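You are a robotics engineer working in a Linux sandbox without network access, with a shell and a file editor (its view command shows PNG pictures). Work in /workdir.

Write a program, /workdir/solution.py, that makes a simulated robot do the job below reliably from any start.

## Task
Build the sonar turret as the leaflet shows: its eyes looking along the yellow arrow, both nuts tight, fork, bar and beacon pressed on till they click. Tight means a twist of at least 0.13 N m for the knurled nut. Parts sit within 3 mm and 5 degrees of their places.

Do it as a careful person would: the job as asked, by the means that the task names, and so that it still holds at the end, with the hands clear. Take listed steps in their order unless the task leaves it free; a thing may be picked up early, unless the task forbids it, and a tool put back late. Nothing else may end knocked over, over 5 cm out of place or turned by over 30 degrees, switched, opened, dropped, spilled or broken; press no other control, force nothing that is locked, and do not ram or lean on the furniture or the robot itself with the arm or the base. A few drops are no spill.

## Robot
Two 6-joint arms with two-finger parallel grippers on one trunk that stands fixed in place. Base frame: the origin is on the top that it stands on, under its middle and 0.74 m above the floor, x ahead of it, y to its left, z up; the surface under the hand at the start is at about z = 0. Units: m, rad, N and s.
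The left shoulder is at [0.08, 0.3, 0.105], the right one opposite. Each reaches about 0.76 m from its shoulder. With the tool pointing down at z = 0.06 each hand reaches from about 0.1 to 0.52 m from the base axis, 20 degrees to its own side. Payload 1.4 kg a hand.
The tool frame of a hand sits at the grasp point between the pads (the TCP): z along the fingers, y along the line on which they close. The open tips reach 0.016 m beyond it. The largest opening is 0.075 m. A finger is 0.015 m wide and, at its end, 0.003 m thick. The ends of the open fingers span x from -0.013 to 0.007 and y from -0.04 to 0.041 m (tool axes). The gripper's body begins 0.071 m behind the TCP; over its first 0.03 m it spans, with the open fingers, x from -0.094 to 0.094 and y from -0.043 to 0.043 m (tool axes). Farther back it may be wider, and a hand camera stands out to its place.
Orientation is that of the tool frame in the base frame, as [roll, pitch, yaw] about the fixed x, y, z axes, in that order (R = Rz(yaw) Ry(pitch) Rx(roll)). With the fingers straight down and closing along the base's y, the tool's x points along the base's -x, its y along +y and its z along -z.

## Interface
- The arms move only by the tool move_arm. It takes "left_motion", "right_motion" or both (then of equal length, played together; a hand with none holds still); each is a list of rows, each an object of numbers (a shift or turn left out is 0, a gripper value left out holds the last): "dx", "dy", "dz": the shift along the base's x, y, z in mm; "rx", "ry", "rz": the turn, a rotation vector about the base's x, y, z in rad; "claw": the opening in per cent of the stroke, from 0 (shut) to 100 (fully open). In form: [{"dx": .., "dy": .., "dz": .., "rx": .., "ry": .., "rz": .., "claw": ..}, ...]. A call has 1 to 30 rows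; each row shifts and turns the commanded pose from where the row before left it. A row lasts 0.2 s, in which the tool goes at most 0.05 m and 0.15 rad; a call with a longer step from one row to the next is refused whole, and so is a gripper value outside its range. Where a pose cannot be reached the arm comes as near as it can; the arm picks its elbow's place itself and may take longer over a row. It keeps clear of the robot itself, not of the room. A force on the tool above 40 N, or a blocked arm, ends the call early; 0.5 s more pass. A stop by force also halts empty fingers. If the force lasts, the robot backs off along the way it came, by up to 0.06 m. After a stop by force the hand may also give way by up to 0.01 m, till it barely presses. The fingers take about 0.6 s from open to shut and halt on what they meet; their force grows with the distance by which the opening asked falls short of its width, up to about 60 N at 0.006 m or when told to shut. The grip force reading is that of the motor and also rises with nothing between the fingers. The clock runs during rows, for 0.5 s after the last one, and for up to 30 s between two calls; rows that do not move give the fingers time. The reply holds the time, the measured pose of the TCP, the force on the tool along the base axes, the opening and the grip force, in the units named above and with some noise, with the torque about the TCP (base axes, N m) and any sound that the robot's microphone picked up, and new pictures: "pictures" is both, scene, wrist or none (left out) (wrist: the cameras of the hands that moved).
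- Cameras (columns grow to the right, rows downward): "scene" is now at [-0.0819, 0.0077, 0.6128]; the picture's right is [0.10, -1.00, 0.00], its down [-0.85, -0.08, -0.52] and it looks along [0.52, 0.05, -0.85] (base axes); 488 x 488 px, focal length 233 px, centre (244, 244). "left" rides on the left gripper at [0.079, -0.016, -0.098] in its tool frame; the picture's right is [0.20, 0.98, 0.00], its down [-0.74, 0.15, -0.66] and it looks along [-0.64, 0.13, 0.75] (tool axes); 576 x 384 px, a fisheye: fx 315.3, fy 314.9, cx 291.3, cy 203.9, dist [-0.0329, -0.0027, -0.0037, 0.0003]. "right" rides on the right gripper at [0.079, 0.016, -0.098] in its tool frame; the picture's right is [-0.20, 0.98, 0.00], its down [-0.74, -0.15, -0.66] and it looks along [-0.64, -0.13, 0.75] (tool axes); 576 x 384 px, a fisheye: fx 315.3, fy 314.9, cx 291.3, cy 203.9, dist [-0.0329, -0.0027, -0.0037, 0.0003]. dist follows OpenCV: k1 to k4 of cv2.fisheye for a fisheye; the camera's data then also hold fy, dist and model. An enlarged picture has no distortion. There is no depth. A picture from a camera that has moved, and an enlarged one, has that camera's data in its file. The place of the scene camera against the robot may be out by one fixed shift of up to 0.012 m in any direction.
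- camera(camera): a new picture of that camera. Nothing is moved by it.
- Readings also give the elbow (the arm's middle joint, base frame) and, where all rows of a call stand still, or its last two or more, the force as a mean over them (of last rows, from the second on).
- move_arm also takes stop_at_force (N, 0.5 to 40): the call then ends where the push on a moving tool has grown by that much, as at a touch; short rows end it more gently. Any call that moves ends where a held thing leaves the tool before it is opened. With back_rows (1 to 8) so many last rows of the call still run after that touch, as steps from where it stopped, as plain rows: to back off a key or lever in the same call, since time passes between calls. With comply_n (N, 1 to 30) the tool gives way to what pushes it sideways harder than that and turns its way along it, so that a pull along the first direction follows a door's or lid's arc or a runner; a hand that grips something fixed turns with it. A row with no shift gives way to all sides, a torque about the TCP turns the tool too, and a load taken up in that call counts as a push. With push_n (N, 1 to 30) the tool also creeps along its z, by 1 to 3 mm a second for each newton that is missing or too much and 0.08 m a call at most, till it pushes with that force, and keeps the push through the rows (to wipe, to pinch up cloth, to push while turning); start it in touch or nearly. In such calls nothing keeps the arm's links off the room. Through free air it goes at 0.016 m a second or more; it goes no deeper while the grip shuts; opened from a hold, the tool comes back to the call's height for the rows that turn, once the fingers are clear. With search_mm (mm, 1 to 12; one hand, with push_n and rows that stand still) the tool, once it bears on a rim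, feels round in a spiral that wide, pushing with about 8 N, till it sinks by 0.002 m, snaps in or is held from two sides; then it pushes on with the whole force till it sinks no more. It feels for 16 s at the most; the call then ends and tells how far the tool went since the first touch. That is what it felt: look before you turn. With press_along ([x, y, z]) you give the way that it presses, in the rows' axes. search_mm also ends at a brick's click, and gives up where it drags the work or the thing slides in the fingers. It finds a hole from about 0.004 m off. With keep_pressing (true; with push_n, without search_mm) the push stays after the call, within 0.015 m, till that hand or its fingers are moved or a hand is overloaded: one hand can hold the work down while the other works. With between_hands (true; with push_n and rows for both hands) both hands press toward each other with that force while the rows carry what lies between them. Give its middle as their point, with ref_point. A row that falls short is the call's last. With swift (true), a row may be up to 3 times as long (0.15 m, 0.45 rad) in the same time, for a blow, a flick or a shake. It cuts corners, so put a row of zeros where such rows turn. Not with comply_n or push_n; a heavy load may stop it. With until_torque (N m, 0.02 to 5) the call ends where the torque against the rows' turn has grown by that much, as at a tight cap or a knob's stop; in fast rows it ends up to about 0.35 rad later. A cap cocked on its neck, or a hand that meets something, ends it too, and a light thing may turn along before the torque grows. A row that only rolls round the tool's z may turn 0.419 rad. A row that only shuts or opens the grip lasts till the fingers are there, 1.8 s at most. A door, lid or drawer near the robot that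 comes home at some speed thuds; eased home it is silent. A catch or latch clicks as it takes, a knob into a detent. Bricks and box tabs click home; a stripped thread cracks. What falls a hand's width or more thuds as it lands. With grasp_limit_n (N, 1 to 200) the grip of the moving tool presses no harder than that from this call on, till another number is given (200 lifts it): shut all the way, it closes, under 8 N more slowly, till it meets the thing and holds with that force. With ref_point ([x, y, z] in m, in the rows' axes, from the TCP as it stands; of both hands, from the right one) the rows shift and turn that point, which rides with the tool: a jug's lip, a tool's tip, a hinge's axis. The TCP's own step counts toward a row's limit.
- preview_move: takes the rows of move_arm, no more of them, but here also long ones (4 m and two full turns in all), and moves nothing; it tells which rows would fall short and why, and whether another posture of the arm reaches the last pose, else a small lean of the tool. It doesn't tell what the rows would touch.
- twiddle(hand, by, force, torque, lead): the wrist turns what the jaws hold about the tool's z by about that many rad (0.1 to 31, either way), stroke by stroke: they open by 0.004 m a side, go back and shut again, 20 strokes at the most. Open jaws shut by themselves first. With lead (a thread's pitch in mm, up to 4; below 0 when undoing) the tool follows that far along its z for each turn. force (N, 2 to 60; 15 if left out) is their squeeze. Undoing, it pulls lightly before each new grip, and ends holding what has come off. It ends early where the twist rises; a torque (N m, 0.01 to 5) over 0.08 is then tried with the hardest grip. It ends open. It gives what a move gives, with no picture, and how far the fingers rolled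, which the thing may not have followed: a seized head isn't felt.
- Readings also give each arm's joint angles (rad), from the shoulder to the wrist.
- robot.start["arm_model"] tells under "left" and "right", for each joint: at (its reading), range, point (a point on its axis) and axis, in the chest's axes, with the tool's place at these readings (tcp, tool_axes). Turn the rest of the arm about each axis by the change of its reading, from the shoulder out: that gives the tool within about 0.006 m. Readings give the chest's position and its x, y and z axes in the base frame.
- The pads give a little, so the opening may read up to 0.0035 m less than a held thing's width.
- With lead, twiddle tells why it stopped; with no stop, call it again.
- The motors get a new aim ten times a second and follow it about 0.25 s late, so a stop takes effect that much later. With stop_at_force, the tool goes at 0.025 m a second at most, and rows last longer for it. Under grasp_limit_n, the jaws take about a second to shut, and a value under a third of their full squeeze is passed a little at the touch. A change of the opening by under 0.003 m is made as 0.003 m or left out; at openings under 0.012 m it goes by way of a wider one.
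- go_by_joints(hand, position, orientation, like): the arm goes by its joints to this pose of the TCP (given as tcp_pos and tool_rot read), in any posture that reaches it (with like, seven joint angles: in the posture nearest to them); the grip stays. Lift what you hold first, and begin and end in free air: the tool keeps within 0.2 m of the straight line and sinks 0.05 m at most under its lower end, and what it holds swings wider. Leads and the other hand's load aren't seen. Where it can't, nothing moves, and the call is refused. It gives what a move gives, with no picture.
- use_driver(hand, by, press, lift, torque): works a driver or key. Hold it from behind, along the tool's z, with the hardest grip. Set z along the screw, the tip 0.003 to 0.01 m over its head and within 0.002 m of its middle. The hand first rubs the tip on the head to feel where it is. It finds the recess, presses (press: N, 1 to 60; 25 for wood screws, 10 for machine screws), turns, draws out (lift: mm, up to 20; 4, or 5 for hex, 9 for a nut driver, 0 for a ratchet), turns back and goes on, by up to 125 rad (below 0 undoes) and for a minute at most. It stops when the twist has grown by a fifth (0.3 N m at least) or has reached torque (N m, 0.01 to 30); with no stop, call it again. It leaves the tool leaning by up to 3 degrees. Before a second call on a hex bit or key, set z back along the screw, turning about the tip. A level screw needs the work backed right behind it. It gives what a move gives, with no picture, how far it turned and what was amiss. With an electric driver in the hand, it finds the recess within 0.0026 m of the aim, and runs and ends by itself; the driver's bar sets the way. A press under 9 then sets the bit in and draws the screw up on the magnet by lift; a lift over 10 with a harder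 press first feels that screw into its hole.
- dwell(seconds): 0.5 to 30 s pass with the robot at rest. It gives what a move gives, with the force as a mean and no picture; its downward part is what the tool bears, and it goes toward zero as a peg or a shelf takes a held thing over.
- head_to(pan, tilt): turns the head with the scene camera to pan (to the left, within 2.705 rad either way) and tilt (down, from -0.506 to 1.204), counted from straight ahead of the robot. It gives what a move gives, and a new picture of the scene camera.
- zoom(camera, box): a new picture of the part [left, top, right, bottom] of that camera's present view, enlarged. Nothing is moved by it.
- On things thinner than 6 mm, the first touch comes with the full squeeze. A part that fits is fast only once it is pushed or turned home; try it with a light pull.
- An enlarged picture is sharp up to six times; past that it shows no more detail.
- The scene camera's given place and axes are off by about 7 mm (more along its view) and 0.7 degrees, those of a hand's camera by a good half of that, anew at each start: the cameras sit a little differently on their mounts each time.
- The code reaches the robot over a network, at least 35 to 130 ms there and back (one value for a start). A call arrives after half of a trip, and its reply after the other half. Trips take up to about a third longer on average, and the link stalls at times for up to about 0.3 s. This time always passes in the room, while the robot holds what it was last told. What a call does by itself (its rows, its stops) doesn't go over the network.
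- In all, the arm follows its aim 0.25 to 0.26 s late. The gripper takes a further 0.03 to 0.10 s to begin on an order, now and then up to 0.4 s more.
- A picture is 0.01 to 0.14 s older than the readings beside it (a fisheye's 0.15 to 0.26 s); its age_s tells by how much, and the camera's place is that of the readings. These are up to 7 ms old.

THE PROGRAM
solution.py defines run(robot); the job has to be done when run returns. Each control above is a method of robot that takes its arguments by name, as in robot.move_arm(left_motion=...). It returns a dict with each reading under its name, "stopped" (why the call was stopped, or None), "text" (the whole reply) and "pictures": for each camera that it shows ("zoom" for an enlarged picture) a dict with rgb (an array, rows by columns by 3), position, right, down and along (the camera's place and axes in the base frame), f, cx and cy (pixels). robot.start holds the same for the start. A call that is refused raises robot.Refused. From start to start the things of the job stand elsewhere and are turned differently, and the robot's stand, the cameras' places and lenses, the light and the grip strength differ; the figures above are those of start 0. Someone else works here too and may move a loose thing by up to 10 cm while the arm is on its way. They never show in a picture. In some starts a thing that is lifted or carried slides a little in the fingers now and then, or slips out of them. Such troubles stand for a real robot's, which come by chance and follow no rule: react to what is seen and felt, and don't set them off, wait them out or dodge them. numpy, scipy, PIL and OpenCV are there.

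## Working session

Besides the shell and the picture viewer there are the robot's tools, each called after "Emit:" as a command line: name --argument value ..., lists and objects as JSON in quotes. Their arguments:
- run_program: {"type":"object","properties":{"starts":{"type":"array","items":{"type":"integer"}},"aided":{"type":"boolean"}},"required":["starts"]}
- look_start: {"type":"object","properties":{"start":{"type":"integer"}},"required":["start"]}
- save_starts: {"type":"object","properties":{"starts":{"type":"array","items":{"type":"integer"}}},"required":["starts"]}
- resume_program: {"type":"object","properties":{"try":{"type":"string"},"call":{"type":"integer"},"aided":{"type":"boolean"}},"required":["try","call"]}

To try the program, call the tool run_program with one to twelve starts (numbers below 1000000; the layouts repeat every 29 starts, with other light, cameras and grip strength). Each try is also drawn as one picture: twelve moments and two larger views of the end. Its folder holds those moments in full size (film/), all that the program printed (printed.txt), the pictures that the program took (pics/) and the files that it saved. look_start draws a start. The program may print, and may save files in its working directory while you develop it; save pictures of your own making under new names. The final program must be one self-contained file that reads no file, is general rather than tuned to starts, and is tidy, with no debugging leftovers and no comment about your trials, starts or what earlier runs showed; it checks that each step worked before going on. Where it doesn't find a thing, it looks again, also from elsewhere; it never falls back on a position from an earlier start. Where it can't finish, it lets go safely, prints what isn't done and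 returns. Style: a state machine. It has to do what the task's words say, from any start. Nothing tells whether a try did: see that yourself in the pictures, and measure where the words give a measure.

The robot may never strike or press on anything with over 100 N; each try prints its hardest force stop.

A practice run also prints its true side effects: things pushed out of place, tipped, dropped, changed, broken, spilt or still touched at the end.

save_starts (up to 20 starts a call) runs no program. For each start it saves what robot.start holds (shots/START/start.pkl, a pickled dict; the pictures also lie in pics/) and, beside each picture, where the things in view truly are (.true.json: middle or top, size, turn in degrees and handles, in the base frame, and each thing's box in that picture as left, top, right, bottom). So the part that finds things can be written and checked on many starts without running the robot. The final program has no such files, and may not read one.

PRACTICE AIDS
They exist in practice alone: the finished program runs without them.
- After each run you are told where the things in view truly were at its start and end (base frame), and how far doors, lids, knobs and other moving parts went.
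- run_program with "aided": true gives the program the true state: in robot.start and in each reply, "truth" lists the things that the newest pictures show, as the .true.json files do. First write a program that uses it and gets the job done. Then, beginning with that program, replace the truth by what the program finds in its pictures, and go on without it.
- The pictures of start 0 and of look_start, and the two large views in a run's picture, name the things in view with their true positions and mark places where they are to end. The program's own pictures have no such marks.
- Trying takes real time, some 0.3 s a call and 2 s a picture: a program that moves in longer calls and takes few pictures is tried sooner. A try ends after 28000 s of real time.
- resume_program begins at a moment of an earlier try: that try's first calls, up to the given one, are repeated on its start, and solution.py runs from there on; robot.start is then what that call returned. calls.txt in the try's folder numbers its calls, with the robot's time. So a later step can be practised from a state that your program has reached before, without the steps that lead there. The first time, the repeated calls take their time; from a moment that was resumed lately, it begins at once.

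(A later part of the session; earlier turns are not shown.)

```bash
cd /workdir; cat dev/pa_bench.py
```

```text
from p9_plan import *


# ---------------------------------------------------------------- the workplace, and looking at it

NAMES = ('foot', 'servo', 'plate', 'nut', 'nut', 'fork', 'sensor', 'bar', 'beacon')
FOUND, CLEAR = 0.5, 0.66

# Round the board, as outlines and heights: the walls, the spools and the sloping leaflet.
KEEP_OUT = [(grid(xs, ys, (0,)), height) for xs, ys, height in (
    ((-0.9, 0.9), (0.32, 0.6), 1.0), ((-0.9, -0.585), (-0.45, 0.6), 1.0), ((0.63, 0.9), (-0.45, 0.6), 1.0),
    ((0.54, 0.65), (-0.45, 0.32), 0.15),
    *(((-0.212, 0.212), (0.135 + h / 2, 0.33), h + 0.01) for h in np.arange(0, 0.27, 0.01)))]
SHIRT = at(-0.5, -0.015)
WORK_AREA, DESK = ((-0.36, 0.36), (-0.27, 0.17)), ((-0.52, 0.48), (-0.36, 0.28))


class Bench:
    def __init__(self, robot):
        self.link, self.belief = Link(robot), Belief()
        self.room = Frame(self.belief, None, np.eye(4), spreads(0, 0))
        self.stand = Frame(self.belief, self.room, np.eye(4), spreads((15, 15, 1), (0.2, 0.2, 0.8)))
        self.left, self.right = self.arms = [Arm(self.belief, self.stand, self.link, side) for side in BASES]
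        self.parts = [Part(self.belief, name) for name in NAMES]
        self.foot = self.parts[0]
        self.board = self.ground = self.scene = self.overlook = None
        self.area = WORK_AREA

    def bodies(self, without=()):
        """What may hide a part."""
        bodies = [(part.shape, part.pose) for part in self.parts if part.known and part not in without]
        return bodies + [(shape, shift(-1.5 * MM * Z) @ self.board) for shape in (BOARD, HOLDERS, RISERS)]

    def terrain(self, without=()):
        terrain, shirt = self.ground.copy(), apply(self.board, SHIRT)
        wanted_there = any(part.known and norm(part.middle - shirt) < 0.22 for part in self.parts)
        for radius, height in [(0.07, 0.09)] if wanted_there else [(0.16, 0.07), (0.125, 0.135)]:
            terrain.block(shirt + radius * circle(Z, 16), height)
        for base in BASES.values():
            terrain.block(apply(self.stand.pose, base + grid((-0.04, 0.04), (-0.102, 0.102), (0,))), 0.008)
            terrain.block(apply(self.stand.pose, base + 0.052 * circle(Z, 12)), 0.17)
        terrain.block(apply(self.stand.pose, 0.06 * circle(Z, 12)), 0.04)
        terrain.block(apply(self.stand.pose, 0.032 * circle(Z, 12)), 1.0)
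        for part in self.parts:
            if part.known and part.parent not in self.arms and part not in without:
                terrain.stamp(part.shape, part.pose)
        return terrain

    def space(self, without=()):
        return Space(self.terrain(without))

    # -------- with the scene camera

    def aim_head(self):
        """Turns the head to the board and finds it. The board's level defines the room."""
        board = outline_board(View(self.link.robot.start['pictures']['scene']))[0]
        for pan in (0.0, 0.5, -0.5) if board is None else (np.arctan2(board[1, 3], board[0, 3] + 0.13), 0.0):
            view = View(self.link('head_to', pan=float(pan), tilt=1.0)['pictures']['scene'])
            board, scale = outline_board(view)
            if board is None or not 0.85 < scale < 1.15:
                continue
            self.scene = view, board
            view = self.overview()
            board, share = level_on_board(view)
            if share > 0.4:
                area = Terrain()
                area.block(apply(board, grid(*WORK_AREA, (0,))), 1)
                self.board, self.overlook, self.ground = board, view.T, Terrain(usable=area.heights > 0)
                for shape in (BOARD, HOLDERS, RISERS):
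                    self.ground.stamp(shape, board)
                for outline, height in KEEP_OUT:
                    self.ground.block(apply(board, outline), height)
                return view
        raise Trouble('the parts board is not to be seen')

    def overview(self):
        view, board = self.scene
        boxes = tile_boxes(view, apply(board, grid(*self.area, (0,))))
        tiles = [self.link('zoom', camera='scene', box=box)['pictures']['zoom'] for box in boxes]
        return View(stitch(tiles), self.overlook)

    def may_lie_at(self, point):
        x, y, _ = apply(inv(self.board), point)
        return self.area[0][0] - 0.06 < x < self.area[0][1] + 0.06 and -0.4 < y < (0.15 if abs(x) < 0.24 else 0.3)

    def find(self, view, parts, doubt, hidden=(), ground=None):
        """Looks in a view for parts that are lost or may have moved. Gives those that it finds."""
        known = [(part.shape, part.pose) for part in self.parts if part.known and part not in parts]
        known += [(HOLDERS, self.board), *hidden]
        found = []
        for name, T, _ in detect(view, [part.name for part in parts], ground or self.ground, known, self.may_lie_at):
            middle = apply(T, SHAPES[name].centre)
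            part = min((part for part in parts if part.name == name and part not in found),
                       key=lambda part: norm(part.middle - middle) if part.known else 0.02)
            if any(other.parent is part for other in self.parts):
                T = min((T @ twin for twin in part.kind.twins), key=lambda T: part.kind.turn_from(T, part.pose))
            if not part.known or norm(part.middle - middle) > 8 * MM:
                part.put(self.room, T, doubt)
            found.append(part)
        return found

    def survey(self, view):
        """Brings the places of the foot and of all loose parts up to date."""
        foot = self.foot
        if not foot.known or colour_agreement(foot.kind, view, foot.pose, self.bodies([foot])) < 0.45:
            self.find(view, [foot], spreads(1.5, 3))
        self.find(view, [part for part in self.parts[1:] if part.parent in (None, self.room)], spreads(2, 4))
        if lost := [part for part in self.parts[1:] if not part.parent]:
            self.find(view, lost, spreads(4, 10), ground=self.terrain())

    # -------- with a hand's camera

    def match(self, arm, view, thing, extra=0.0, starts=None):
        """Fits a part or the fingers to a hand's view, near where they are believed to be."""
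        view.T = arm.camera.pose
        others = self.bodies([thing]) + ([] if thing is arm.fingers else [(arm.fingers.shape, arm.pose)])
        doubt = self.belief.doubt(arm.camera, thing) + extra
        per_mm = view.f * MM / norm(thing.middle - view.T[:3, 3])
        reach = min(3 * np.sqrt(np.linalg.eigvalsh(doubt[:3, :3])[-1]) + MM, 0.05)
        blur = np.sqrt(np.linalg.eigvalsh(doubt[3:, 3:])[-1]) * thing.shape.radius
        first = int(np.clip(per_mm * (0.6 + blur / MM), 4, 14))
        reaches = [r for r in (first, 9, 6) if r <= first] + [4, 3, 2]
        ray = thing.middle - view.T[:3, 3]
        depths = int(40 * np.sqrt(ray @ doubt[:3, :3] @ ray) / (ray @ ray))
        best = Fit(thing.pose, 0.0, None, None)
        for way, start in itertools.product((reach, 1.5 * MM), [thing.pose] if starts is None else starts):
            if way < reach and best.share > CLEAR:
                break
            poses = [shifted(start, 0.06 * k * ray) for k in range(-depths, depths + 1)]
            for _, T in slide(view, thing.shape, poses, others, way / MM * per_mm, max(1, round(per_mm / 2)))[:3]:
                result = fit(thing.shape, T, view, others, reaches, 4 * doubt + spreads(0.3, 0.5), start)
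                best = max(best, result, key=lambda result: result.share)
        return best

    def accept(self, arm, thing, result):
        """Takes a fit into the belief. If it is far from what was believed, the thing has moved."""
        depth = (thing.middle - arm.camera.middle) * (0.002 + 0.15 * MM / thing.shape.radius)
        noise = result.noise + spreads(0.1, 0.25) + block_diag(np.outer(depth, depth), np.zeros((3, 3)))
        if thing is not arm.fingers and thing.kind.is_round:
            noise[3:, 3:] += np.outer(result.pose[:3, 2], result.pose[:3, 2])
        pivot = shift(thing.pivot)
        if thing is not arm.fingers:
            thing.loosen(spreads(0.1, 0.15))
        error = difference(result.pose @ pivot, thing.pose @ pivot) + result.rest
        surprise = error @ np.linalg.solve(self.belief.doubt(arm.camera, thing) + noise, error)
        if surprise > 12 and thing is not arm.fingers:
            all_round = 5 if surprise > 40 else 0.5
            thing.loosen(np.outer(error, error) * surprise / 12 + spreads(all_round, all_round))
        self.belief.measure(arm.camera, thing, result.pose, noise, result.rest)

    def sight(self, arm, view, thing, extra=0.0):
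        result = self.match(arm, view, thing, extra)
        if result.share > FOUND:
            self.accept(arm, thing, result)
        return result.share > FOUND

    def picture(self, arm, things, margin=6 * MM):
        margin += 2 * max(np.sqrt(np.diag(self.belief.doubt(arm.camera, thing))[:3].max()) for thing in things)
        return arm.camera.view(np.vstack([apply(thing.pose, thing.shape.vertices) for thing in things]), margin)

    def look(self, arm, things):
        """One picture of the things; tells for each whether it is where it is believed to be."""
        view = self.picture(arm, things)
        return [self.sight(arm, view, thing) for thing in things]

    def identify(self, arm, part):
        """Looks at a loose part, which may lie otherwise than believed. Tells whether it was found."""
        for widely in (False, True):
            if widely:
                part.lose()
                if not self.look_round(arm, [part], part.middle):
                    return False
            view = self.picture(arm, [part], 10 * MM)
            result = self.match(arm, view, part, spreads(1.5, 4), [part.pose @ twin for twin in part.kind.twins])
            if result.share > (FOUND if widely else CLEAR):
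                if part.kind.turn_from(result.pose, part.pose) > 15 * DEG:
                    part.put(self.room, result.pose, spreads(4, 10))
                self.accept(arm, part, result)
                return True
        part.lose()
        return False

    def confirm(self, arm, part):
        """Tells whether a loose part is seen to lie just as it was believed to."""
        T, middle = part.pose, part.middle
        return (self.identify(arm, part) and norm(part.middle - middle) < 5 * MM
                and part.kind.turn_from(part.pose, T) < 10 * DEG)

    def look_round(self, arm, parts, point):
        """Looks for lost parts in a wide picture round a point. Gives those that it finds."""
        view, fingers = arm.camera.view(point[None], 0.2), [(arm.fingers.shape, arm.pose)]
        return (self.find(view, parts, spreads((5, 5, 2), 8), fingers)
                or self.find(view, parts, spreads(5, 10), fingers, self.terrain()))

    def look_in_hand(self, arm, part):
        """Finds how a part sits in the fingers, where it may have slid or swung."""
        if self.look(arm, [part])[0]:
            return True
        view = self.picture(arm, [part], 15 * MM)
        for angles in (range(-90, 91, 15), range(-8, 9, 4)):
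            starts = [turn(angle * DEG * arm.pose[:3, 1], apply(arm.pose, 0.01 * Z)) @ part.pose for angle in angles]
            result = self.match(arm, view, part, spreads(3, 6), starts)
            if result.share > FOUND:
                part.put(arm, result.pose, spreads(2, 5))
        if result.share > CLEAR:
            self.accept(arm, part, result)
        return result.share > CLEAR

    def vantages(self, arm, space, point, distance, offsets=((0, 0),)):
        """Costs and postures from which a hand's camera sees the point, at offsets from the tool's axis."""
        attitudes = [rot(yaw * Z) @ rot(pitch * Y) @ DOWN
                     for yaw, pitch in grid(range(0, 360, 30), (15, 0, -20, -40)) * DEG]
        tools = np.array([pose(R, point - R @ (*offset, distance)) for offset in offsets for R in attitudes])
        costs = space.costs(arm, shifted(tools, -0.015 * Z), STROKE, 0.015)
        costs += 20 * np.repeat(norm(offsets), len(attitudes))
        sight_lines = point + (apply(tools, arm.camera.local[None, :3, 3]) - point) * np.linspace(0.2, 1, 12)[:, None]
        usable = np.isfinite(costs) & (tools[:, 2, 3] > point[2] + 0.06)
        usable &= space.terrain.clearances(sight_lines).min(1) > 0
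        return costs[usable], arm.posture(tools[usable])

    def load(self, arm, sweep=False):
        """Points of the fingertips, with sweep at any opening, and of what they hold, in the tool's frame."""
        held = [apply(part.local, part.shape.skin[::7]) for part in self.parts if part.parent is arm]
        widths = [arm.width] if held or not sweep else np.linspace(0, STROKE, 6)
        return np.vstack([*gripper_points(np.array([np.eye(4)] * len(widths)), TIPS[::5], widths, 0), *held])

    def rise(self, arm, space, least=0.0):
        """Goes up till it is clear of what is near."""
        arm.glide(space.hover(arm, arm.pose, self.load(arm, True), least), 3 * MM, 0.012, 1)

    def travel(self, arm, space, goal):
        self.rise(arm, space)
        arm.follow(space.path(arm, goal, self.load(arm)))
        for part in self.parts:
            if part.parent is arm:
                part.loosen(spreads(0.7, 1))

    def approach(self, arm, space, T, least=HOVER, opening=None):
        """Goes to a free place over a pose."""
        if opening is not None:
            self.rise(arm, space, 0.0)
            arm.open(opening)
        self.travel(arm, space, arm.posture(space.hover(arm, T, self.load(arm), least)))

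    def park(self, arm):
        if np.abs(arm.q - PARKED).max() > 0.2:
            self.travel(arm, self.space(), PARKED)

    def calibrate(self, arm, mark):
        """Finds where a hand's camera sits, from its fingers, and how the arm errs, from views of a part."""
        space, visited, sightings = self.space(), [], 0
        for distance, width in ((0.13, STROKE), (0.1, 0.035), (0.1, 0.06), (0.09, None), (0.12, None), (0.1, None)):
            costs, postures = self.vantages(arm, space, mark.middle, distance)
            if not len(costs) or sightings == 4:
                continue
            novelty = np.min([norm((postures - q) * (1, 1, 1, 2, 1, 1)) for q in visited] or [0], 0)
            self.travel(arm, space, postures[(costs - np.minimum(novelty, 1.5)).argmin()])
            visited.append(arm.q)
            if width:
                arm.open(width)
                tips = arm.fingers.shape.vertices[arm.fingers.shape.vertices[:, 2] > -0.01]
                self.sight(arm, arm.camera.view(apply(arm.pose, tips), 0.01), arm.fingers)
            else:
                arm.move([{}])
            sightings += self.look(arm, [mark])[0]
        return sightings > 1


def tile_boxes(view, corners):
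    """Boxes for enlarged pictures that together cover an area of the scene camera's view."""
    outline = cv2.convexHull(view.project(corners).astype(np.float32))
    side = view.size[0] * view.f / 1050
    low, high = np.maximum(outline.min((0, 1)), 0), np.minimum(outline.max((0, 1)), view.size)
    counts = np.minimum(np.ceil((high - low) / (side - 2)), (view.size - 2) // (side - 2)).astype(int)
    first = np.clip((low + high - counts * (side - 2)) / 2, 0, view.size - counts * (side - 2) - 2)
    boxes = []
    for corner in first + grid(*map(range, counts)) * (side - 2):
        square = cv2.convexHull((corner + side * grid((0, 1), (0, 1))).astype(np.float32))
        if cv2.intersectConvexConvex(outline, square)[0] > 30:
            boxes.append([*corner.tolist(), *(corner + side).tolist()])
    return boxes
```

```bash
cd /workdir; cat dev/pb_hands.py
```

```text
from pa_bench import *


# ---------------------------------------------------------------- the joints of the turret

Push = collections.namedtuple('Push', 'spot opening yaws')

# Ways to feel for an opening: amplitudes along x and y (mm) and about z (degrees), their periods (rows)
# and phases (turns), and the heights over the entry at which the search begins and ends (mm).
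Sweep = collections.namedtuple('Sweep', 'amplitudes periods phases heights force')
CIRCLING = Sweep((5, 5, 0), (6, 6, 9), (0.25, 0, 0), (2, -4), 2)
WEAVING = Sweep((3, 5, 1), (13, 5, 8), (0, 0, 0), (0.5, -3.5), 1)
AIMS = ((0, 0), (0.8, 0), (-0.8, 0), (0, 0.8), (0, -0.8), (0.4, 0))


class Joint:
    """Where a part belongs: at the seat, in the frame of its base. Coming from above, it meets the base at
    the height entry and is let go at the height release. Marks are the parts by which the seat is seen."""

    def __init__(self, title, part, base, seat, entry, release, marks, fastening=None, push=None, sweep=CIRCLING):
        self.title, self.part, self.base, self.marks, self.grips = title, part, base, marks, GRIPS[part.name]
        self.home = self.seat = shift(seat * MM)
        self.entry, self.release = entry * MM, release * MM
        self.fastening, self.push, self.sweep = fastening, push, sweep
        self.done, self.caught, self.shunned = False, False, []

    @property
    def up(self):
        return self.base.pose[:3, 2]

    def place(self, height=0.0):
        return self.base.pose @ shift(height * Z) @ self.seat

    def tool(self, height, x=0.0, y=0.0, yaw=0.0):
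        """The pose of the hand that holds the part over its seat, off by x, y (mm) and yaw (degrees)."""
        off = shift(at(x, y) * MM + height * Z) @ self.seat @ turn(yaw * DEG * Z)
        return self.base.pose @ off @ inv(self.part.local)

    def offset(self):
        """How far the part is from its seat, in the base's axes."""
        T = inv(self.base.pose) @ self.part.pose
        if self.part.kind.is_round:
            return np.r_[T[:3, 3] - self.seat[:3, 3], swing(Z, T[:3, 2])]
        return min((difference(T, seat) for seat in self.grips.variants(self.seat)), key=lambda e: norm(e[3:]))

    def within(self, height):
        """Whether the part stands straight over its seat, lower than the height."""
        e = self.offset()
        return e[2] < height and norm(e[:2]) < 3 * MM and norm(e[3:]) < 6 * DEG

    def is_on(self):
        """Whether the part is in its opening. One that has caught hold there cannot be far off."""
        e = self.offset()
        if self.caught:
            return norm(e[:2]) < 8 * MM and abs(e[2]) < self.entry + 3 * MM
        return self.within(self.entry - 1.5 * MM) and abs(e[5]) < 3.5 * DEG


def leaflet(foot, servo, plate, first_nut, second_nut, fork, sensor, bar, beacon):
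    """The joints in the order in which they are made."""
    along, across, any_way = (90, 270), (0, 180), range(0, 360, 30)
    nuts = [Joint(title, nut, foot, at(POCKET_X + s * STUD_SPAN, 0, 45), 11.2, 4.7, [foot, plate], 'screw')
            for title, nut, s in (('the first nut', first_nut, 1), ('the second nut', second_nut, -1))]
    return [Joint('the servo', servo, foot, at(POCKET_X, 0, 12.3), 19.7, 1, [foot],
                  push=Push(at(-7, 0, 36.6), 2, any_way)),
            Joint('the plate', plate, foot, at(POCKET_X, 0, 41), 15.2, 1, [servo, foot],
                  push=Push(at(0, 0, 4), 26, across)),
            *nuts,
            Joint('the fork', fork, foot, at(0, 0, 51.5), 6.9, 1, [foot, servo], 'snap',
                  Push(at(0, 0, 13.8), 10, along)),
            Joint('the sensor', sensor, fork, at(0, 0, 13.8), 28, 17, [servo, fork],
                  push=Push(at(0, 0, 27), 14, along), sweep=WEAVING),
            Joint('the bar', bar, fork, at(0, 0, 41.8), 5.6, 1, [sensor, fork], 'snap',
                  Push(at(0, 0, 8), 26, along)),
            Joint('the beacon', beacon, bar, at(0, 0, 10.4), 5.6, 1, [fork, bar], 'snap',
                  Push(at(0, 0, 30.8), 2, any_way))]


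# ---------------------------------------------------------------- what the hands do

NUT_GRIP, NUT_WIDTH, NUT_HEIGHT, OVER_NUT = 50, 19.5 * MM, 22 * MM, 13 * MM
SNUG, TIGHT = 0.14, 0.22
PROOF = (-0.3, 0.0, 0.12, 0.24, 0.36, 0.48)


class Hands(Bench):
    def take(self, arm, part, tool, width):
        """From over a part, takes it with the tool at the pose, and lifts it."""
        hold, up = inv(part.pose) @ tool, way_up(tool)
        arm.glide(shifted(tool, up * 0.012), 2 * MM, 0.02, 2)
        if not self.look(arm, [part])[0]:
            raise Trouble(f'the {part.name} is no longer seen between the fingers')
        arm.glide(shifted(part.pose @ hold, up * 0.006), 1.5 * MM, 8 * MM, 1)
        if arm.glide(part.pose @ hold, 1 * MM, 8 * MM, 2) > 5 * MM:
            raise Trouble(f'the fingers do not get round the {part.name}')
        arm.shut(GRIPS[part.name].force, width)
        axes = np.kron(np.eye(2), arm.pose[:3, :3])
        part.attach(arm)
        part.loosen(axes @ spreads((0.7, 2, 0.7), (3, 3, 3)) @ axes.T)
        self.belief.measure(arm, part, arm.pose @ inv(hold), axes @ spreads((5, 0.4, 5), (1.5, 10, 1.5)) @ axes.T)
        self.rise(arm, self.space(), 0.02)

    def let_go(self, arm, part, base, T, doubt):
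        """Eases off, opens and rises; the part is then believed to be at T."""
        arm.press(arm.pose)
        part.put(base, T, doubt)
        arm.open(arm.width + 8 * MM)
        self.rise(arm, self.space(), 0.02)

    def set_down(self, arm, part, tool, resting):
        self.approach(arm, self.space(), tool, 0.02)
        arm.glide(shifted(tool, 7 * MM * Z), 2 * MM, 0.012, 1)
        arm.press(shifted(tool, -3 * MM * Z))
        self.let_go(arm, part, self.room, resting, spreads((4, 4, 1), (3, 3, 8)))

    def put_away(self, arm, part):
        """Lays a part down on a free spot as it hangs, and gives it up for lost."""
        space = self.space()
        low = apply(arm.pose, self.load(arm))[:, 2].min()
        spots = free_spots(space.terrain, part.shape.radius + 0.012, [arm], 4)
        tools = np.array([turn(yaw * Z, spot) @ shifted(arm.pose, spot + 4 * MM * Z - (*part.middle[:2], low))
                          for spot in spots for yaw in np.arange(-3, 4) * 30 * DEG]).reshape(-1, 4, 4)
        costs = space.costs(arm, tools, arm.width, GAP / 2) if len(tools) else [np.inf]
        if np.isinf(min(costs)):
            raise Trouble(f'there is no place to lay the {part.name} down')
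        self.set_down(arm, part, tools[np.argmin(costs)], tools[np.argmin(costs)] @ part.local)

    def shove(self, arm, part, start, end):
        """From over the start, brings the shut fingertips down behind a part and moves it along."""
        way = difference(end, start)[:3]
        arm.glide(shifted(start, way_up(start) * 0.015), 2 * MM, 0.02, 2)
        arm.glide(start, 1.5 * MM, 8 * MM, 2)
        part.put(self.room, shifted(part.pose, way - unit(way) * SHOVE_GAP / 2), spreads((6, 6, 1), (3, 3, 15)))
        arm.glide(end, pace=6 * MM, tries=1)
        arm.glide(shifted(end, -unit(way) * SHOVE_GAP / 2), tries=1)
        self.rise(arm, self.space(), 0.03)

    def inspect(self, arm, joint):
        """Looks at a part and its seat, and for the foot if that has slid. Tells whether the part was seen."""
        for _ in range(2):
            view = self.picture(arm, [joint.part, joint.marks[-1]], 3 * MM)
            if any([self.sight(arm, view, mark) for mark in joint.marks]):
                return self.sight(arm, view, joint.part)
            self.foot.loosen(spreads((8, 8, 0.5), (0.5, 0.5, 6)))
            self.look(arm, [self.foot])
        self.foot.lose()
        raise Trouble('the foot is not where it was')

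    def wiggle(self, arm, joint, sweep, heights, aim=(0, 0), size=1.0, rows=27):
        """Sinks the held part from one height to another while it sways about the aim."""
        count = np.arange(rows)[:, None]
        fade = np.minimum(1, np.minimum((count + 1) / 2, (rows - 1 - count) / 3))
        sways = size * fade * sweep.amplitudes * np.sin(2 * np.pi * (count / sweep.periods + sweep.phases))
        poses = [joint.tool(height, *(sway + (*aim, 0))) for height, sway in zip(np.linspace(*heights, rows), sways)]
        arm.trace(poses, -sweep.force * np.linspace(0, 1, rows)[:, None] ** 2 * joint.up, joint.part.pose[:3, 3])

    def offer(self, arm, joint):
        """Feels the held part into its opening, and lowers it to where it is let go."""
        for aim in AIMS:
            arm.glide(joint.tool(joint.entry + 9 * MM), 2 * MM, 8 * MM, 1)
            if not self.inspect(arm, joint):
                raise Trouble(f'{joint.title} is not seen in the fingers')
            arm.glide(joint.tool(joint.entry + 4 * MM, *aim), 0.7 * MM, 8 * MM, 2)
            self.wiggle(arm, joint, joint.sweep, joint.entry + np.array(joint.sweep.heights) * MM, aim)
            self.inspect(arm, joint)
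            if joint.within(joint.entry - 2.5 * MM):
                for size in (0.3, 0.7):
                    if not joint.within(joint.release + 1.5 * MM):
                        self.wiggle(arm, joint, joint.sweep, (joint.offset()[2], joint.release), size=size, rows=12)
                if joint.within(joint.release + 3 * MM):
                    return
            arm.press(joint.tool(joint.entry + 9 * MM))
            arm.command = arm.read_pose
        raise Trouble(f'{joint.title} does not go in')

    def push(self, arm, joint, forces):
        """Presses a part toward its seat with the fingertips, harder and harder until it snaps.
        The wrist stands right over the spot, where it does not give way."""
        part, (spot, opening, yaws), space = joint.part, joint.push, self.space()
        tools = []
        for yaw, pitch in grid(yaws, range(-20, 21, 5)) * DEG:
            corner = FINGER[0, 1 if pitch > 0 else 2] if pitch and not part.kind.is_round else FINGER[0, 1:3].mean()
            R = rot(yaw * Z) @ DOWN @ rot(-pitch * Y)
            tools.append(pose(R, (spot - R @ at(corner, 0, FINGER[0, 0])) * MM))
        poses = part.pose @ np.array(tools)
        costs = space.costs(arm, shifted(poses, 4 * MM * joint.up), opening * MM, 0, 0.015)
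        for i in np.flatnonzero(np.isfinite(costs)):
            J = jacobian(arm.skeleton(arm.posture(poses[i])), apply(part.pose, spot * MM))
            costs[i] += 40 * norm(joint.up @ J[:3, 3:])
        if np.isinf(costs.min()):
            raise Trouble(f'{joint.title} cannot be pressed on')
        tool, snaps = tools[costs.argmin()], self.link.snaps
        self.approach(arm, space, part.pose @ tool, 0.015, opening * MM)
        if not self.inspect(arm, joint):
            raise Trouble(f'{joint.title} is not seen on its seat')
        target = part.pose @ tool
        arm.glide(shifted(target, 4 * MM * joint.up), 1 * MM, 0.01)
        try:
            for force in forces:
                arm.press(target, -force * joint.up, apply(part.pose, spot * MM), 5 * MM)
                if self.link.snaps > snaps:
                    break
                if norm(difference(arm.pose, target)[:3]) > 9 * MM:
                    raise Trouble(f'the fingers slid off {joint.title}')
        finally:
            joint.caught = self.link.snaps > snaps
            arm.press(shifted(target, 3 * MM * joint.up), pace=0.01)
        self.rise(arm, space, 0.02)

    def screw(self, arm, joint):
        """Turns a nut down stroke by stroke until it withstands the twist. Gives the twist (N m).
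        Once it feels snug, a short stroke about the wrist's middle, where the twist reads best, proves it."""
        upright = joint.base.pose @ shift(joint.home[:3, 3] + NUT_HEIGHT * Z) @ pose(DOWN)
        spin, space = -arm.posture(upright)[5], self.space([joint.part])

        def tools(*angles, lift=0.0):
            axis = joint.base.pose @ shift(joint.home[:3, 3] + (NUT_HEIGHT + lift) * Z) @ pose(DOWN)
            return np.array([axis @ turn((spin + angle) * Z) @ shift(-1.1 * MM * X) for angle in angles])

        def twist(start, end, **options):
            poses = tools(*np.linspace(start, end, int(abs(end - start) / 0.13) + 2)[1:])
            reply = arm.trace(poses, [-2 * joint.up] * len(poses), joint.part.middle, **options)
            return reply[arm.side + '_ft_torque'] @ joint.up

        def runs_free():
            try:
                if twist(first, 0.0, until_torque=TIGHT) > SNUG:
                    return False
                twist(0.0, last, until_torque=TIGHT)
            except Trouble:
                return False
            return True

        angles = np.arange(-18, 19) / 10
        blocked = angles[np.isinf(space.costs(arm, tools(*angles, lift=4 * MM), NUT_WIDTH, 4 * MM, 0.015))]
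        first = max(blocked[blocked <= 0], default=-1.9) + 0.1
        last = min(blocked[blocked >= 0], default=1.9) - 0.1
        if first > PROOF[0] or last < PROOF[-1]:
            raise Trouble(f'there is no room to turn {joint.title}')
        self.approach(arm, self.space(), tools(first)[0], 0.015, NUT_WIDTH + 9 * MM)
        snug = False
        for _ in range(int(80 / (last - first))):
            if not self.inspect(arm, joint):
                raise Trouble(f'{joint.title} is not seen on its stud')
            start = PROOF[0] if snug else first
            arm.glide(tools(start, lift=OVER_NUT)[0], 2.5 * MM, 8 * MM, 2)
            if arm.glide(tools(start)[0], 1.2 * MM, 8 * MM, 2) > 4 * MM:
                raise Trouble(f'the fingers do not get round {joint.title}')
            arm.shut(NUT_GRIP, NUT_WIDTH)
            joint.caught = True
            twists = [twist(start, end) for start, end in zip(PROOF, PROOF[1:])] if snug else [0.0]
            snug = not snug and not runs_free()
            arm.press(arm.pose)
            arm.open(NUT_WIDTH + 9 * MM)
            joint.part.loosen(spreads((0, 0, 0.7), 0))
            if max(twists) > TIGHT and np.median(twists) > SNUG:
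                self.rise(arm, self.space(), 0.02)
                return max(twists)
            now, start = -difference(arm.pose, tools(0)[0])[3:] @ joint.up, PROOF[0] if snug else first
            way_back = tools(now, now, *np.linspace(now, start, int(abs(now - start) / 0.14) + 2), lift=OVER_NUT)
            arm.trace(way_back, np.zeros((len(way_back), 3)), ORIGIN)
            arm.command = arm.read_pose
        raise Trouble(f'{joint.title} does not get tight')
```

```bash
cd /workdir; cat dev/pc_job.py; cat dev/stat1.py
```

```text
from pb_hands import *


# ---------------------------------------------------------------- where the turret is built

SOLES = grid((-58, 58), (-30, 30), (0,)) * MM


def site_costs(bench, terrain, sites):
    """How awkward it is to build the turret with its foot at each of a stack of level poses."""
    back = np.array([inv(site) for site in sites])
    costs = (norm(sites[:, :2, 3] - apply(bench.stand.pose, bench.left.base)[:2]) - 0.27) ** 2 / 0.06 ** 2
    costs += (np.maximum(apply(inv(bench.board), sites[:, :3, 3])[:, 1] + 0.01, 0) / 0.04) ** 2
    from_tall = MM * cv2.distanceTransform((terrain.heights < 0.09).astype(np.uint8), cv2.DIST_L2, 5)
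    costs += 20 * shortfall(from_tall[tuple(terrain.cells(sites[:, :3, 3]).T)], 0.19) ** 2
    for part in bench.parts[1:]:
        if part.known:
            points = apply(back, apply(part.pose, part.shape.vertices[::5]))[..., :2]
            gap = norm(np.maximum(np.abs(points) - bench.foot.shape.high[:2], 0)).min(1)
            costs += 3 * shortfall(gap, 0.045) ** 2 + shortfall(norm(points).min(1), 0.13) ** 2
    return costs


def free_sites(bench, terrain):
    """Poses in which the foot would stand level and free."""
    base = apply(bench.stand.pose, bench.left.base) * (1, 1, 0)
    sites = np.array([pose(rot(yaw * DEG * Z), base + rot(bearing * DEG * Z) @ X * reach * MM) for reach, bearing, yaw
                      in grid(range(215, 330, 12), np.arange(-90, 50, 2.5), range(0, 180, 15))])
    cells = terrain.cells(apply(sites, grid(np.linspace(-68, 68, 15), np.linspace(-40, 40, 9), (0,)) * MM))
    highest, lowest = (t.heights[cells[..., 0], cells[..., 1]] for t in (terrain.widened(9), terrain))
    free = (highest.max(1) - lowest.min(1) < MM) & (highest.max(1) < BOARD_TOP + MM)
    sites[:, 2, 3] = lowest.min(1) - bench.foot.shape.low[2]
    return sites[free & terrain.usable[cells[..., 0], cells[..., 1]].all(1)]


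# ---------------------------------------------------------------- the state machine

MOST_MISHAPS, MOST_PICKS = 8, 14
ASIDE = ((0, 0), (0.05, 0), (0.03, 0.07), (0.03, -0.07), (-0.07, 0))


class Job(Hands):
    """Each state is a method that does one step and gives the next state, or None at the end."""

    def __init__(self, robot):
        super().__init__(robot)
        self.joints = leaflet(*self.parts)
        self.arm, self.calibrated, self.plan = self.left, [], None
        self.site_tries, self.picks, self.mishaps, self.searched = 0, 0, 0, False

    def run(self):
        state = self.wake
        while state:
            try:
                state = state()
            except Trouble as trouble:
                print(f'{state.__name__}: {trouble}')
                self.mishaps += 1
                if state == self.give_up or self.board is None:
                    break
                state = self.recover if self.mishaps <= MOST_MISHAPS else self.give_up
        undone = [joint.title for joint in self.joints if not joint.done]
        print('Not done: ' + ', '.join(undone) + '.' if undone else 'The turret is built.')

    @property
    def joint(self):
        return next((joint for joint in self.joints if not joint.done), None)

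    @property
    def held(self):
        return next((part for part in self.parts if part.parent in self.arms), None)

    def use(self, arm, mark):
        """Changes over to an arm; before its first work it is measured against the mark."""
        if arm is not self.arm:
            self.park(self.arm)
            self.arm = arm
        if arm not in self.calibrated:
            if not self.calibrate(arm, mark):
                mark.lose()
                raise Trouble(f'the {arm.side} hand does not see the {mark.name}')
            self.calibrated.append(arm)

    def wake(self):
        """Takes the arms out of the view and finds the board and the parts."""
        for arm in self.arms:
            arm.follow([DRAWN_BACK, PARKED])
        self.survey(self.aim_head())
        return self.choose

    def choose(self):
        joint = self.joint
        if not joint:
            return self.finish
        if not self.foot.known:
            return self.search
        if not self.calibrated:
            return self.measure
        if self.held:
            return self.put_back if self.held is self.foot else self.deliver
        if joint.part.parent is joint.base or joint.part.known and joint.caught and joint.is_on():
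            return self.fasten
        if not joint.part.known or not (self.searched or all(part.known for part in self.parts)):
            return self.search
        return self.settle if joint is self.joints[0] and self.site_tries < 3 else self.fetch

    def measure(self):
        """Measures the left arm against the foot, and again if the foot was moved meanwhile."""
        before = self.foot.pose
        self.use(self.left, self.foot)
        self.park(self.left)
        view = self.overview()
        if colour_agreement(self.foot.kind, view, before, self.bodies([self.foot])) < 0.6:
            self.foot.lose()
            self.calibrated.clear()
            self.stand.loosen(spreads((25, 25, 0), (0, 0, 1)))
            raise Trouble('the foot was moved')
        return self.choose

    def visit(self, spot, arms):
        """Takes the camera of one of the arms to where it sees the spot. Tells whether it did."""
        space = self.space()
        for arm in arms:
            costs, postures = self.vantages(arm, space, spot, 0.11, ASIDE)
            if len(costs):
                self.park(self.arms[arm is self.left])
                self.arm = arm
                self.travel(arm, space, postures[costs.argmin()])
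                return True
        return False

    def search(self):
        """Looks for lost parts from above, then with the hands from near, starting where they were last.
        If the one that is needed does not turn up, later searches cover the whole desk."""
        sought = self.joint.part if self.foot.known else self.foot
        last = (sought if norm(sought.pose[:3, 3]) else self.foot).middle
        self.park(self.arm)
        self.survey(self.overview())
        lines = [np.linspace(low + 0.03, high - 0.03, round((high - low) / 0.11)) for low, high in self.area]
        spots = apply(self.board, grid(*lines, (0.015,)))
        for spot in sorted([*spots, at(*last[:2], 0.015)], key=lambda spot: norm(spot - last)):
            lost = [part for part in self.parts if not part.parent]
            if not lost or self.searched and sought.known:
                break
            if self.visit(spot, [self.arm] if self.held else self.arms):
                self.look_round(self.arm, lost, spot)
        self.searched = True
        if not sought.known:
            self.area = DESK
            self.mishaps += 2
            raise Trouble(f'the {sought.name} is nowhere to be seen')
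        return self.choose

    def settle(self):
        """Moves the foot if it stands askew, too near to other parts or out of easy reach."""
        foot, grips, arm, space = self.foot, GRIPS['foot'], self.left, self.space([self.foot])
        self.site_tries += 1
        under = space.terrain.heights[tuple(space.terrain.cells(apply(foot.pose, SOLES)).T)]
        askew = foot.pose[2, 2] < np.cos(3 * DEG) or np.ptp(under) > MM
        staying = site_costs(self, space.terrain, foot.pose[None])[0] + 10 * askew
        sites = free_sites(self, space.terrain)
        costs = site_costs(self, space.terrain, sites) if len(sites) else []
        taking, tools = grips.rate(space, arm, foot.pose)
        options = [(staying + taking.min() * 2 - 1.5, None, None)]
        for i, half_turn in itertools.product(np.argsort(costs)[:12], (0, np.pi)):
            site = sites[i] @ turn(half_turn * Z)
            total = costs[i] + taking + grips.table[2] + grips.rate(space, arm, site, GAP / 2)[0]
            options.append((total.min(), np.unravel_index(total.argmin(), total.shape), site))
        _, grip, site = min(options, key=lambda option: option[0])
        if site is None:
            self.site_tries = 3
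            return self.choose
        self.use(arm, foot)
        if self.pick(arm, foot, grip, tools[grip]):
            self.look(arm, [foot])
            self.set_down(arm, foot, site @ inv(foot.local), site)
            self.identify(arm, foot)
        return self.choose

    def pick(self, arm, part, grip, tool):
        """Takes a part with the grip, unless it turns out to lie otherwise. Tells whether it did."""
        grips = GRIPS[part.name]
        width = grips.table[1][grip]
        self.approach(arm, self.space(), tool, opening=width + 2 * GAP)
        if not self.identify(arm, part):
            return False
        costs, tools = grips.rate(self.space([part]), arm, part.pose)
        moved = difference(tools[grip], tool)
        if np.isinf(costs[grip]) or norm(moved[:3]) > 0.02 or norm(moved[3:]) > 20 * DEG:
            return False
        self.take(arm, part, tools[grip], width)
        return True

    def fetch(self):
        """Picks the next part up, so that it gets to its seat with the fewest changes of grip."""
        joint, space = self.joint, self.space([self.joint.part])
        self.picks += 1
        if self.picks > MOST_PICKS:
            print(f'{joint.title} cannot be brought into a fit grip')
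            return self.give_up
        placing = joint.grips.rate(space, self.left, joint.place(joint.release), GAP / 2)[0]
        self.plan = Plan(joint.grips, space, {self.left: placing, self.right: placing + np.inf},
                         joint.part.pose, joint.shunned)
        cost, arm, grip, tool = self.plan.best()
        if np.isinf(cost):
            return self.dislodge
        self.use(arm, joint.part)
        joint.shunned.append((arm, tool))
        if self.pick(arm, joint.part, grip, tool):
            joint.shunned.clear()
        else:
            joint.shunned.pop()
        return self.choose

    def dislodge(self):
        """Looks from near at a part that no hand can take, and shoves it to where one can."""
        part = self.joint.part
        if self.visit(part.middle, self.arms) and not self.confirm(self.arm, part):
            return self.choose
        middle = part.middle
        cost, arm, start, end = self.plan.shove(self.space(), part.pose)
        if np.isinf(cost):
            self.mishaps += 2
            raise Trouble(f'there is no way to take {self.joint.title}')
        self.use(arm, part)
        self.approach(arm, self.space(), start, opening=SHUT)
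        if self.confirm(arm, part):
            self.shove(arm, part, *shifted(np.array([start, end]), (part.middle - middle) * (1, 1, 0)))
            self.identify(arm, part)
        return self.choose

    def deliver(self):
        """Carries the held part over its seat, or sets it down to be taken in a better grip."""
        joint, part, arm, space = self.joint, self.held, self.arm, self.space()
        if not self.look_in_hand(arm, part):
            return self.put_back
        seats = joint.grips.variants(joint.home)
        costs = space.costs(arm, joint.base.pose @ shifted(seats, joint.release * Z) @ inv(part.local),
                            arm.width, GAP / 2) + (0 if arm is self.left else np.inf)
        if np.isinf(costs.min()) and not self.plan.stops:
            self.plan.add_stops()
        cost, tool, resting = self.plan.set_down(arm, part.local, arm.width)
        if np.isinf(min(cost, costs.min())):
            return self.put_back
        if cost < costs.min():
            self.set_down(arm, part, tool, resting)
            self.identify(arm, part)
            return self.choose
        joint.seat = seats[costs.argmin()]
        self.approach(arm, space, joint.tool(joint.entry + 0.012), 0.0)
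        self.look(arm, joint.marks)
        return self.insert

    def put_back(self):
        part = self.held
        self.put_away(self.arm, part)
        self.identify(self.arm, part)
        return self.choose

    def insert(self):
        joint = self.joint
        self.offer(self.arm, joint)
        joint.seat, joint.caught = joint.home, False
        resting = joint.place(joint.release if joint.fastening else 0.0)
        self.let_go(self.arm, joint.part, joint.base, resting, spreads((1, 1, 2 + joint.release / MM / 3), 2))
        return self.fasten

    def fasten(self):
        """Checks that the part sits in its place, and presses or screws it home."""
        joint, arm = self.joint, self.left
        joint.part.attach(joint.base)
        seen = norm(arm.middle - joint.part.middle) < 0.1 and self.inspect(arm, joint)
        if not (seen and joint.is_on()):
            joint.part.loosen(spreads(2, 3))
            if not (self.visit(joint.part.middle, [arm]) and self.inspect(arm, joint)):
                joint.part.lose()
                raise Trouble(f'{joint.title} did not stay on its seat')
        if not joint.is_on():
            joint.part.attach(self.room)
            raise Trouble(f'{joint.title} sits askew')
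        if joint.fastening == 'screw':
            print(f'{joint.title} withstood {self.screw(arm, joint):.2f} N m')
            joint.part.loosen(spreads((0, 0, 2), 0))
            if not (self.inspect(arm, joint) and joint.within(3 * MM)):
                raise Trouble(f'{joint.title} is not down on the plate')
        elif joint.fastening == 'snap':
            if not joint.caught:
                self.push(arm, joint, (9, 16, 21, 26, 31))
            if not joint.caught:
                raise Trouble(f'{joint.title} did not click')
        elif not joint.within(2 * MM):
            self.push(arm, joint, (4, 8))
            joint.part.loosen(spreads((0, 0, 5), 1))
            if not (self.inspect(arm, joint) and joint.within(2.5 * MM)):
                raise Trouble(f'{joint.title} does not go down')
        axes = np.kron(np.eye(2), joint.base.pose[:3, :3])
        joint.part.put(joint.base, joint.place(), axes @ spreads((0.5, 0.5, 0.3), (0.4, 0.4, 1.5)) @ axes.T)
        self.inspect(arm, joint)
        joint.done, self.picks, self.mishaps = True, 0, 0
        return self.choose

    def recover(self):
        """Gets the hand clear after a mishap, keeping what it still holds."""
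        arm, part = self.arm, self.held
        arm.play([{}] * 2)
        if part and arm.width < 8 * MM:
            part.lose()
        if arm.gripping and not self.held:
            arm.open(arm.width + 10 * MM)
        self.rise(arm, self.space(), 0.02)
        return self.choose

    def give_up(self):
        if self.held:
            self.put_away(self.arm, self.held)
        return self.finish

    def finish(self):
        self.park(self.arm)


def run(robot):
    Job(robot).run()
import sys,re,glob;sys.path.insert(0,'/workdir/dev')
from p5_kin import *
rows=[]
for f in sorted(glob.glob('/workdir/runs/0[456]*/log.txt')):
    if int(f.split('/')[-2][:3])<int(sys.argv[1]):continue
    cur=None
    for l in open(f):
        m=re.search(r'== insert the (.*) t=',l)
        if m:cur=[m[1].split()[-1],f.split('/')[-2],None,0,0];continue
        if not cur:continue
        m=re.search(r'offer toolz \[(.*)\] q \[(.*)\]',l)
        if m:
            q=np.array(m[2].split(),float);T=forward(BASES['left'],q);cur[2]=(T[:3,:3]@at(79,-16,-98))[2];cur.append(np.degrees(np.arccos(-T[2,2])))
        if ' inspect ' in l:cur[3]+=1
        if '== ' in l:
            cur[4]='fasten' in l;rows.append(cur);cur=None
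for name in 'servo plate nut fork sensor bar beacon'.split():
    print(name,' '.join(f"{r[2]:.0f}/{r[5]:.0f}:{(r[3]+1)//2}{'' if r[4] else 'X'}" for r in sorted(rows,key=lambda r:r[2]) if r[0]==name and (r[2]<75 or r[3]>2 or not r[4])),'| n',sum(r[0]==name for r in rows))
```

```bash
cd /workdir; sed -i 's/@at(79,-16,-98)/@np.array([79,-16,-98])/' dev/stat1.py; OMP_NUM_THREADS=1 python dev/stat1.py 48; cat dev/ed.py; cat dev/watch.py | head -150
```

```text
servo 3/50:1 25/39:1 32/37:1 42/32:1 44/31:1 49/28:1 69/18:1 93/4:2 106/6:6X | n 33
plate 72/17:1 73/16:1 74/16:1 86/8:6 | n 32
nut -36/68:1 -15/58:1 -14/57:6X 6/48:1 19/42:1 20/42:1 32/36:1 45/30:1 46/30:1 57/25:1 69/18:1 74/16:1 75/15:1 76/14:2 86/10:2 87/8:2 98/1:3X | n 63
fork -49/74:1 -47/73:1 -41/70:1 -41/70:1 -40/70:1 -40/69:1 -38/68:2 -37/68:1 -37/68:1 -36/68:1 -34/67:1 -34/67:1X -33/66:1 -33/67:2 -31/65:1 -23/62:1 123/53:4 123/52:6X | n 28
sensor -41/70:1 -5/53:1 21/42:1 47/29:4 47/29:1 53/27:1 64/21:1 70/17:1 70/17:1 71/17:1 73/16:1 74/15:1 79/13:4 101/3:2 108/9:2 121/53:4 | n 24
bar 64/21:2 70/18:1 71/17:1 72/16:2 73/16:1 73/15:2 74/15:1 74/16:1 74/15:1 74/16:1 75/15:1 88/7:2 114/13:2 | n 23
beacon -60/80:1 -59/79:1 -58/79:1 -58/78:1 -54/76:1 -54/77:1 -53/77:1 -52/75:1 -52/75:1 -50/74:1 -49/75:1 -47/73:1 -41/70:1 -37/68:1 -36/68:2 -32/67:1 -30/65:1 -17/59:2 | n 23
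def sub(p,*pairs):
    p='/workdir/dev/'+p;s=open(p).read()
    for a,b in zip(pairs[::2],pairs[1::2]):
        assert s.count(a)==1,(p,a,s.count(a))
        s=s.replace(a,b)
    open(p,'w').write(s)
def span(p,a,b,new):
    """replace from a up to (not including) b"""
    p='/workdir/dev/'+p;s=open(p).read()
    assert s.count(a)==1,(a,s.count(a))
    i=s.index(a);j=s.index(b,i) if b else len(s)
    open(p,'w').write(s[:i]+new+s[j:])
"""dev: runs the Job with logging"""
import functools,traceback,builtins
from harness import *
import pc_job,pb_hands,p9_plan,pa_bench
from pc_job import *
cv2.setNumThreads(1)
def wrap(cls,name,before=None,after=None):
    f=getattr(cls,name)
    @functools.wraps(f)
    def g(self,*a,**k):
        if before:before(self,*a,**k)
        r=f(self,*a,**k)
        if after:after(self,r,*a,**k)
        return r
    setattr(cls,name,g)
def clock():return getattr(S,'r',{}).get('clock',0)
def pp(T):return f'{np.round(T[:3,3]*1e3)} up{np.round(T[2,:3],2)} yaw {np.degrees(np.arctan2(T[1,0],T[0,0])):.0f}'
for n in 'wake measure search settle fetch dislodge deliver put_back insert fasten recover give_up finish'.split():
    wrap(Job,n,lambda s,n=n:log(f'== {n} {s.joint and s.joint.title} t={clock():.0f} cpu={time.process_time():.0f}'))
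def ck(s):
    if s.joint and not s.held and s.joint.part.parent is not s.joint.base and getattr(S,'ckj',None) is not s.joint and s.calibrated:
        S.ckj=s.joint;save(s,s.joint.part.name)
wrap(Job,'choose',ck)
def best(s,r):
    if getattr(S,'lastplan',None)!=(id(s),len(s.stops)) and (s.stops or r[0]<=REGRIP_COST+1):S.lastplan=(id(s),len(s.stops));log(f'plan {r[0]:.2f} {r[1].side}',tuple(map(int,r[2])),'toolz',r[3][:3,2],'stops',len(s.stops))
wrap(Plan,'best',None,best)
wrap(Bench,'find',None,lambda s,r,view,parts,*a,**k:[log('  find',p.name,pp(p.pose) if p in r else 'NOT FOUND') for p in parts])
wrap(Bench,'survey',lambda s,v:cv2.imwrite(f'survey{S.n:03d}.jpg',v.rgb[...,::-1]))
def lr(s,r,arm,parts,point):
    os.makedirs('fits',exist_ok=True)
wrap(Bench,'identify',None,lambda s,r,arm,p:log('  identify',p.name,r,pp(p.pose)))
wrap(Arm,'shut',None,lambda s,r,f,w:log(f'  shut {s.width*1e3:.1f}/{w*1e3:.1f}') if f!=NUT_GRIP else None)
wrap(Hands,'set_down',lambda s,arm,p,tool,T:log('  set_down',p.name,pp(T),'toolz',tool[:3,2]))
wrap(Hands,'shove',lambda s,arm,p,tool,end:log('  shove',p.name,difference(end,tool)*U,'toolz',tool[:3,2]))
wrap(Hands,'wiggle',None,lambda s,r,arm,j,*a,**k:log('  wiggle',j.offset()*U))
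wrap(Hands,'inspect',None,lambda s,r,arm,j:log('  inspect',r,j.offset()*U))
wrap(Hands,'offer',lambda s,arm,j:log('  offer toolz',arm.pose[:3,2],'q',arm.q))
def tr(s,r,poses,forces,point,**k):
    if s.gripping and abs(s.width-.019)<.002 and abs(s.q[5])<.7 and np.allclose(forces[0],forces[-1]):log(f"  twist {r[s.side+'_ft_torque'][2]:.2f} roll {s.q[5]:.2f}")
wrap(Arm,'trace',None,tr)
def pr(s,r,T,force=ORIGIN,point=ORIGIN,pace=0):
    if norm(force)>3:log(f'  press {norm(force):.0f}',difference(s.pose,T)[:3]*1e3,r.get(s.side+'_mean force'))
wrap(Arm,'press',None,pr)
MOT=open('motion.txt','a',buffering=1)
_play=Arm.play
def play(s,rows,**k):
    try:return _play(s,rows,**k)
    finally:
        r=s.link.reply
        extra=[l for l in r['text'].split('\n') if l.split(':')[0] not in s.link.robot.start and 'mean force' not in l and l.strip()]
        print(f'[{S.n}] {s.side[0]} n{len(rows)} t{r["clock"]:.1f} q',s.q,'off',np.round(difference(s.read_pose,s.command)*U,1),f'w{s.width*1e3:.1f}','F',r[s.side+'_contact_force'],extra,file=MOT)
Arm.play=play
pc_job.print=lambda *a:(log('PRINT',*a),builtins.print(*a))
def go(robot,resume=None):
    try:
        if resume:
            job=restore(resume,Proxy(robot));S.r=robot.start;S.ckj=job.joint
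            for arm in job.arms:arm.read(robot.start);arm.command=arm.read_pose
            job.wake=job.choose
        else:job=Job(Proxy(robot))
        job.run()
        log('END',clock())
    except Exception:
        log('CRASH',traceback.format_exc()[-900:])
```

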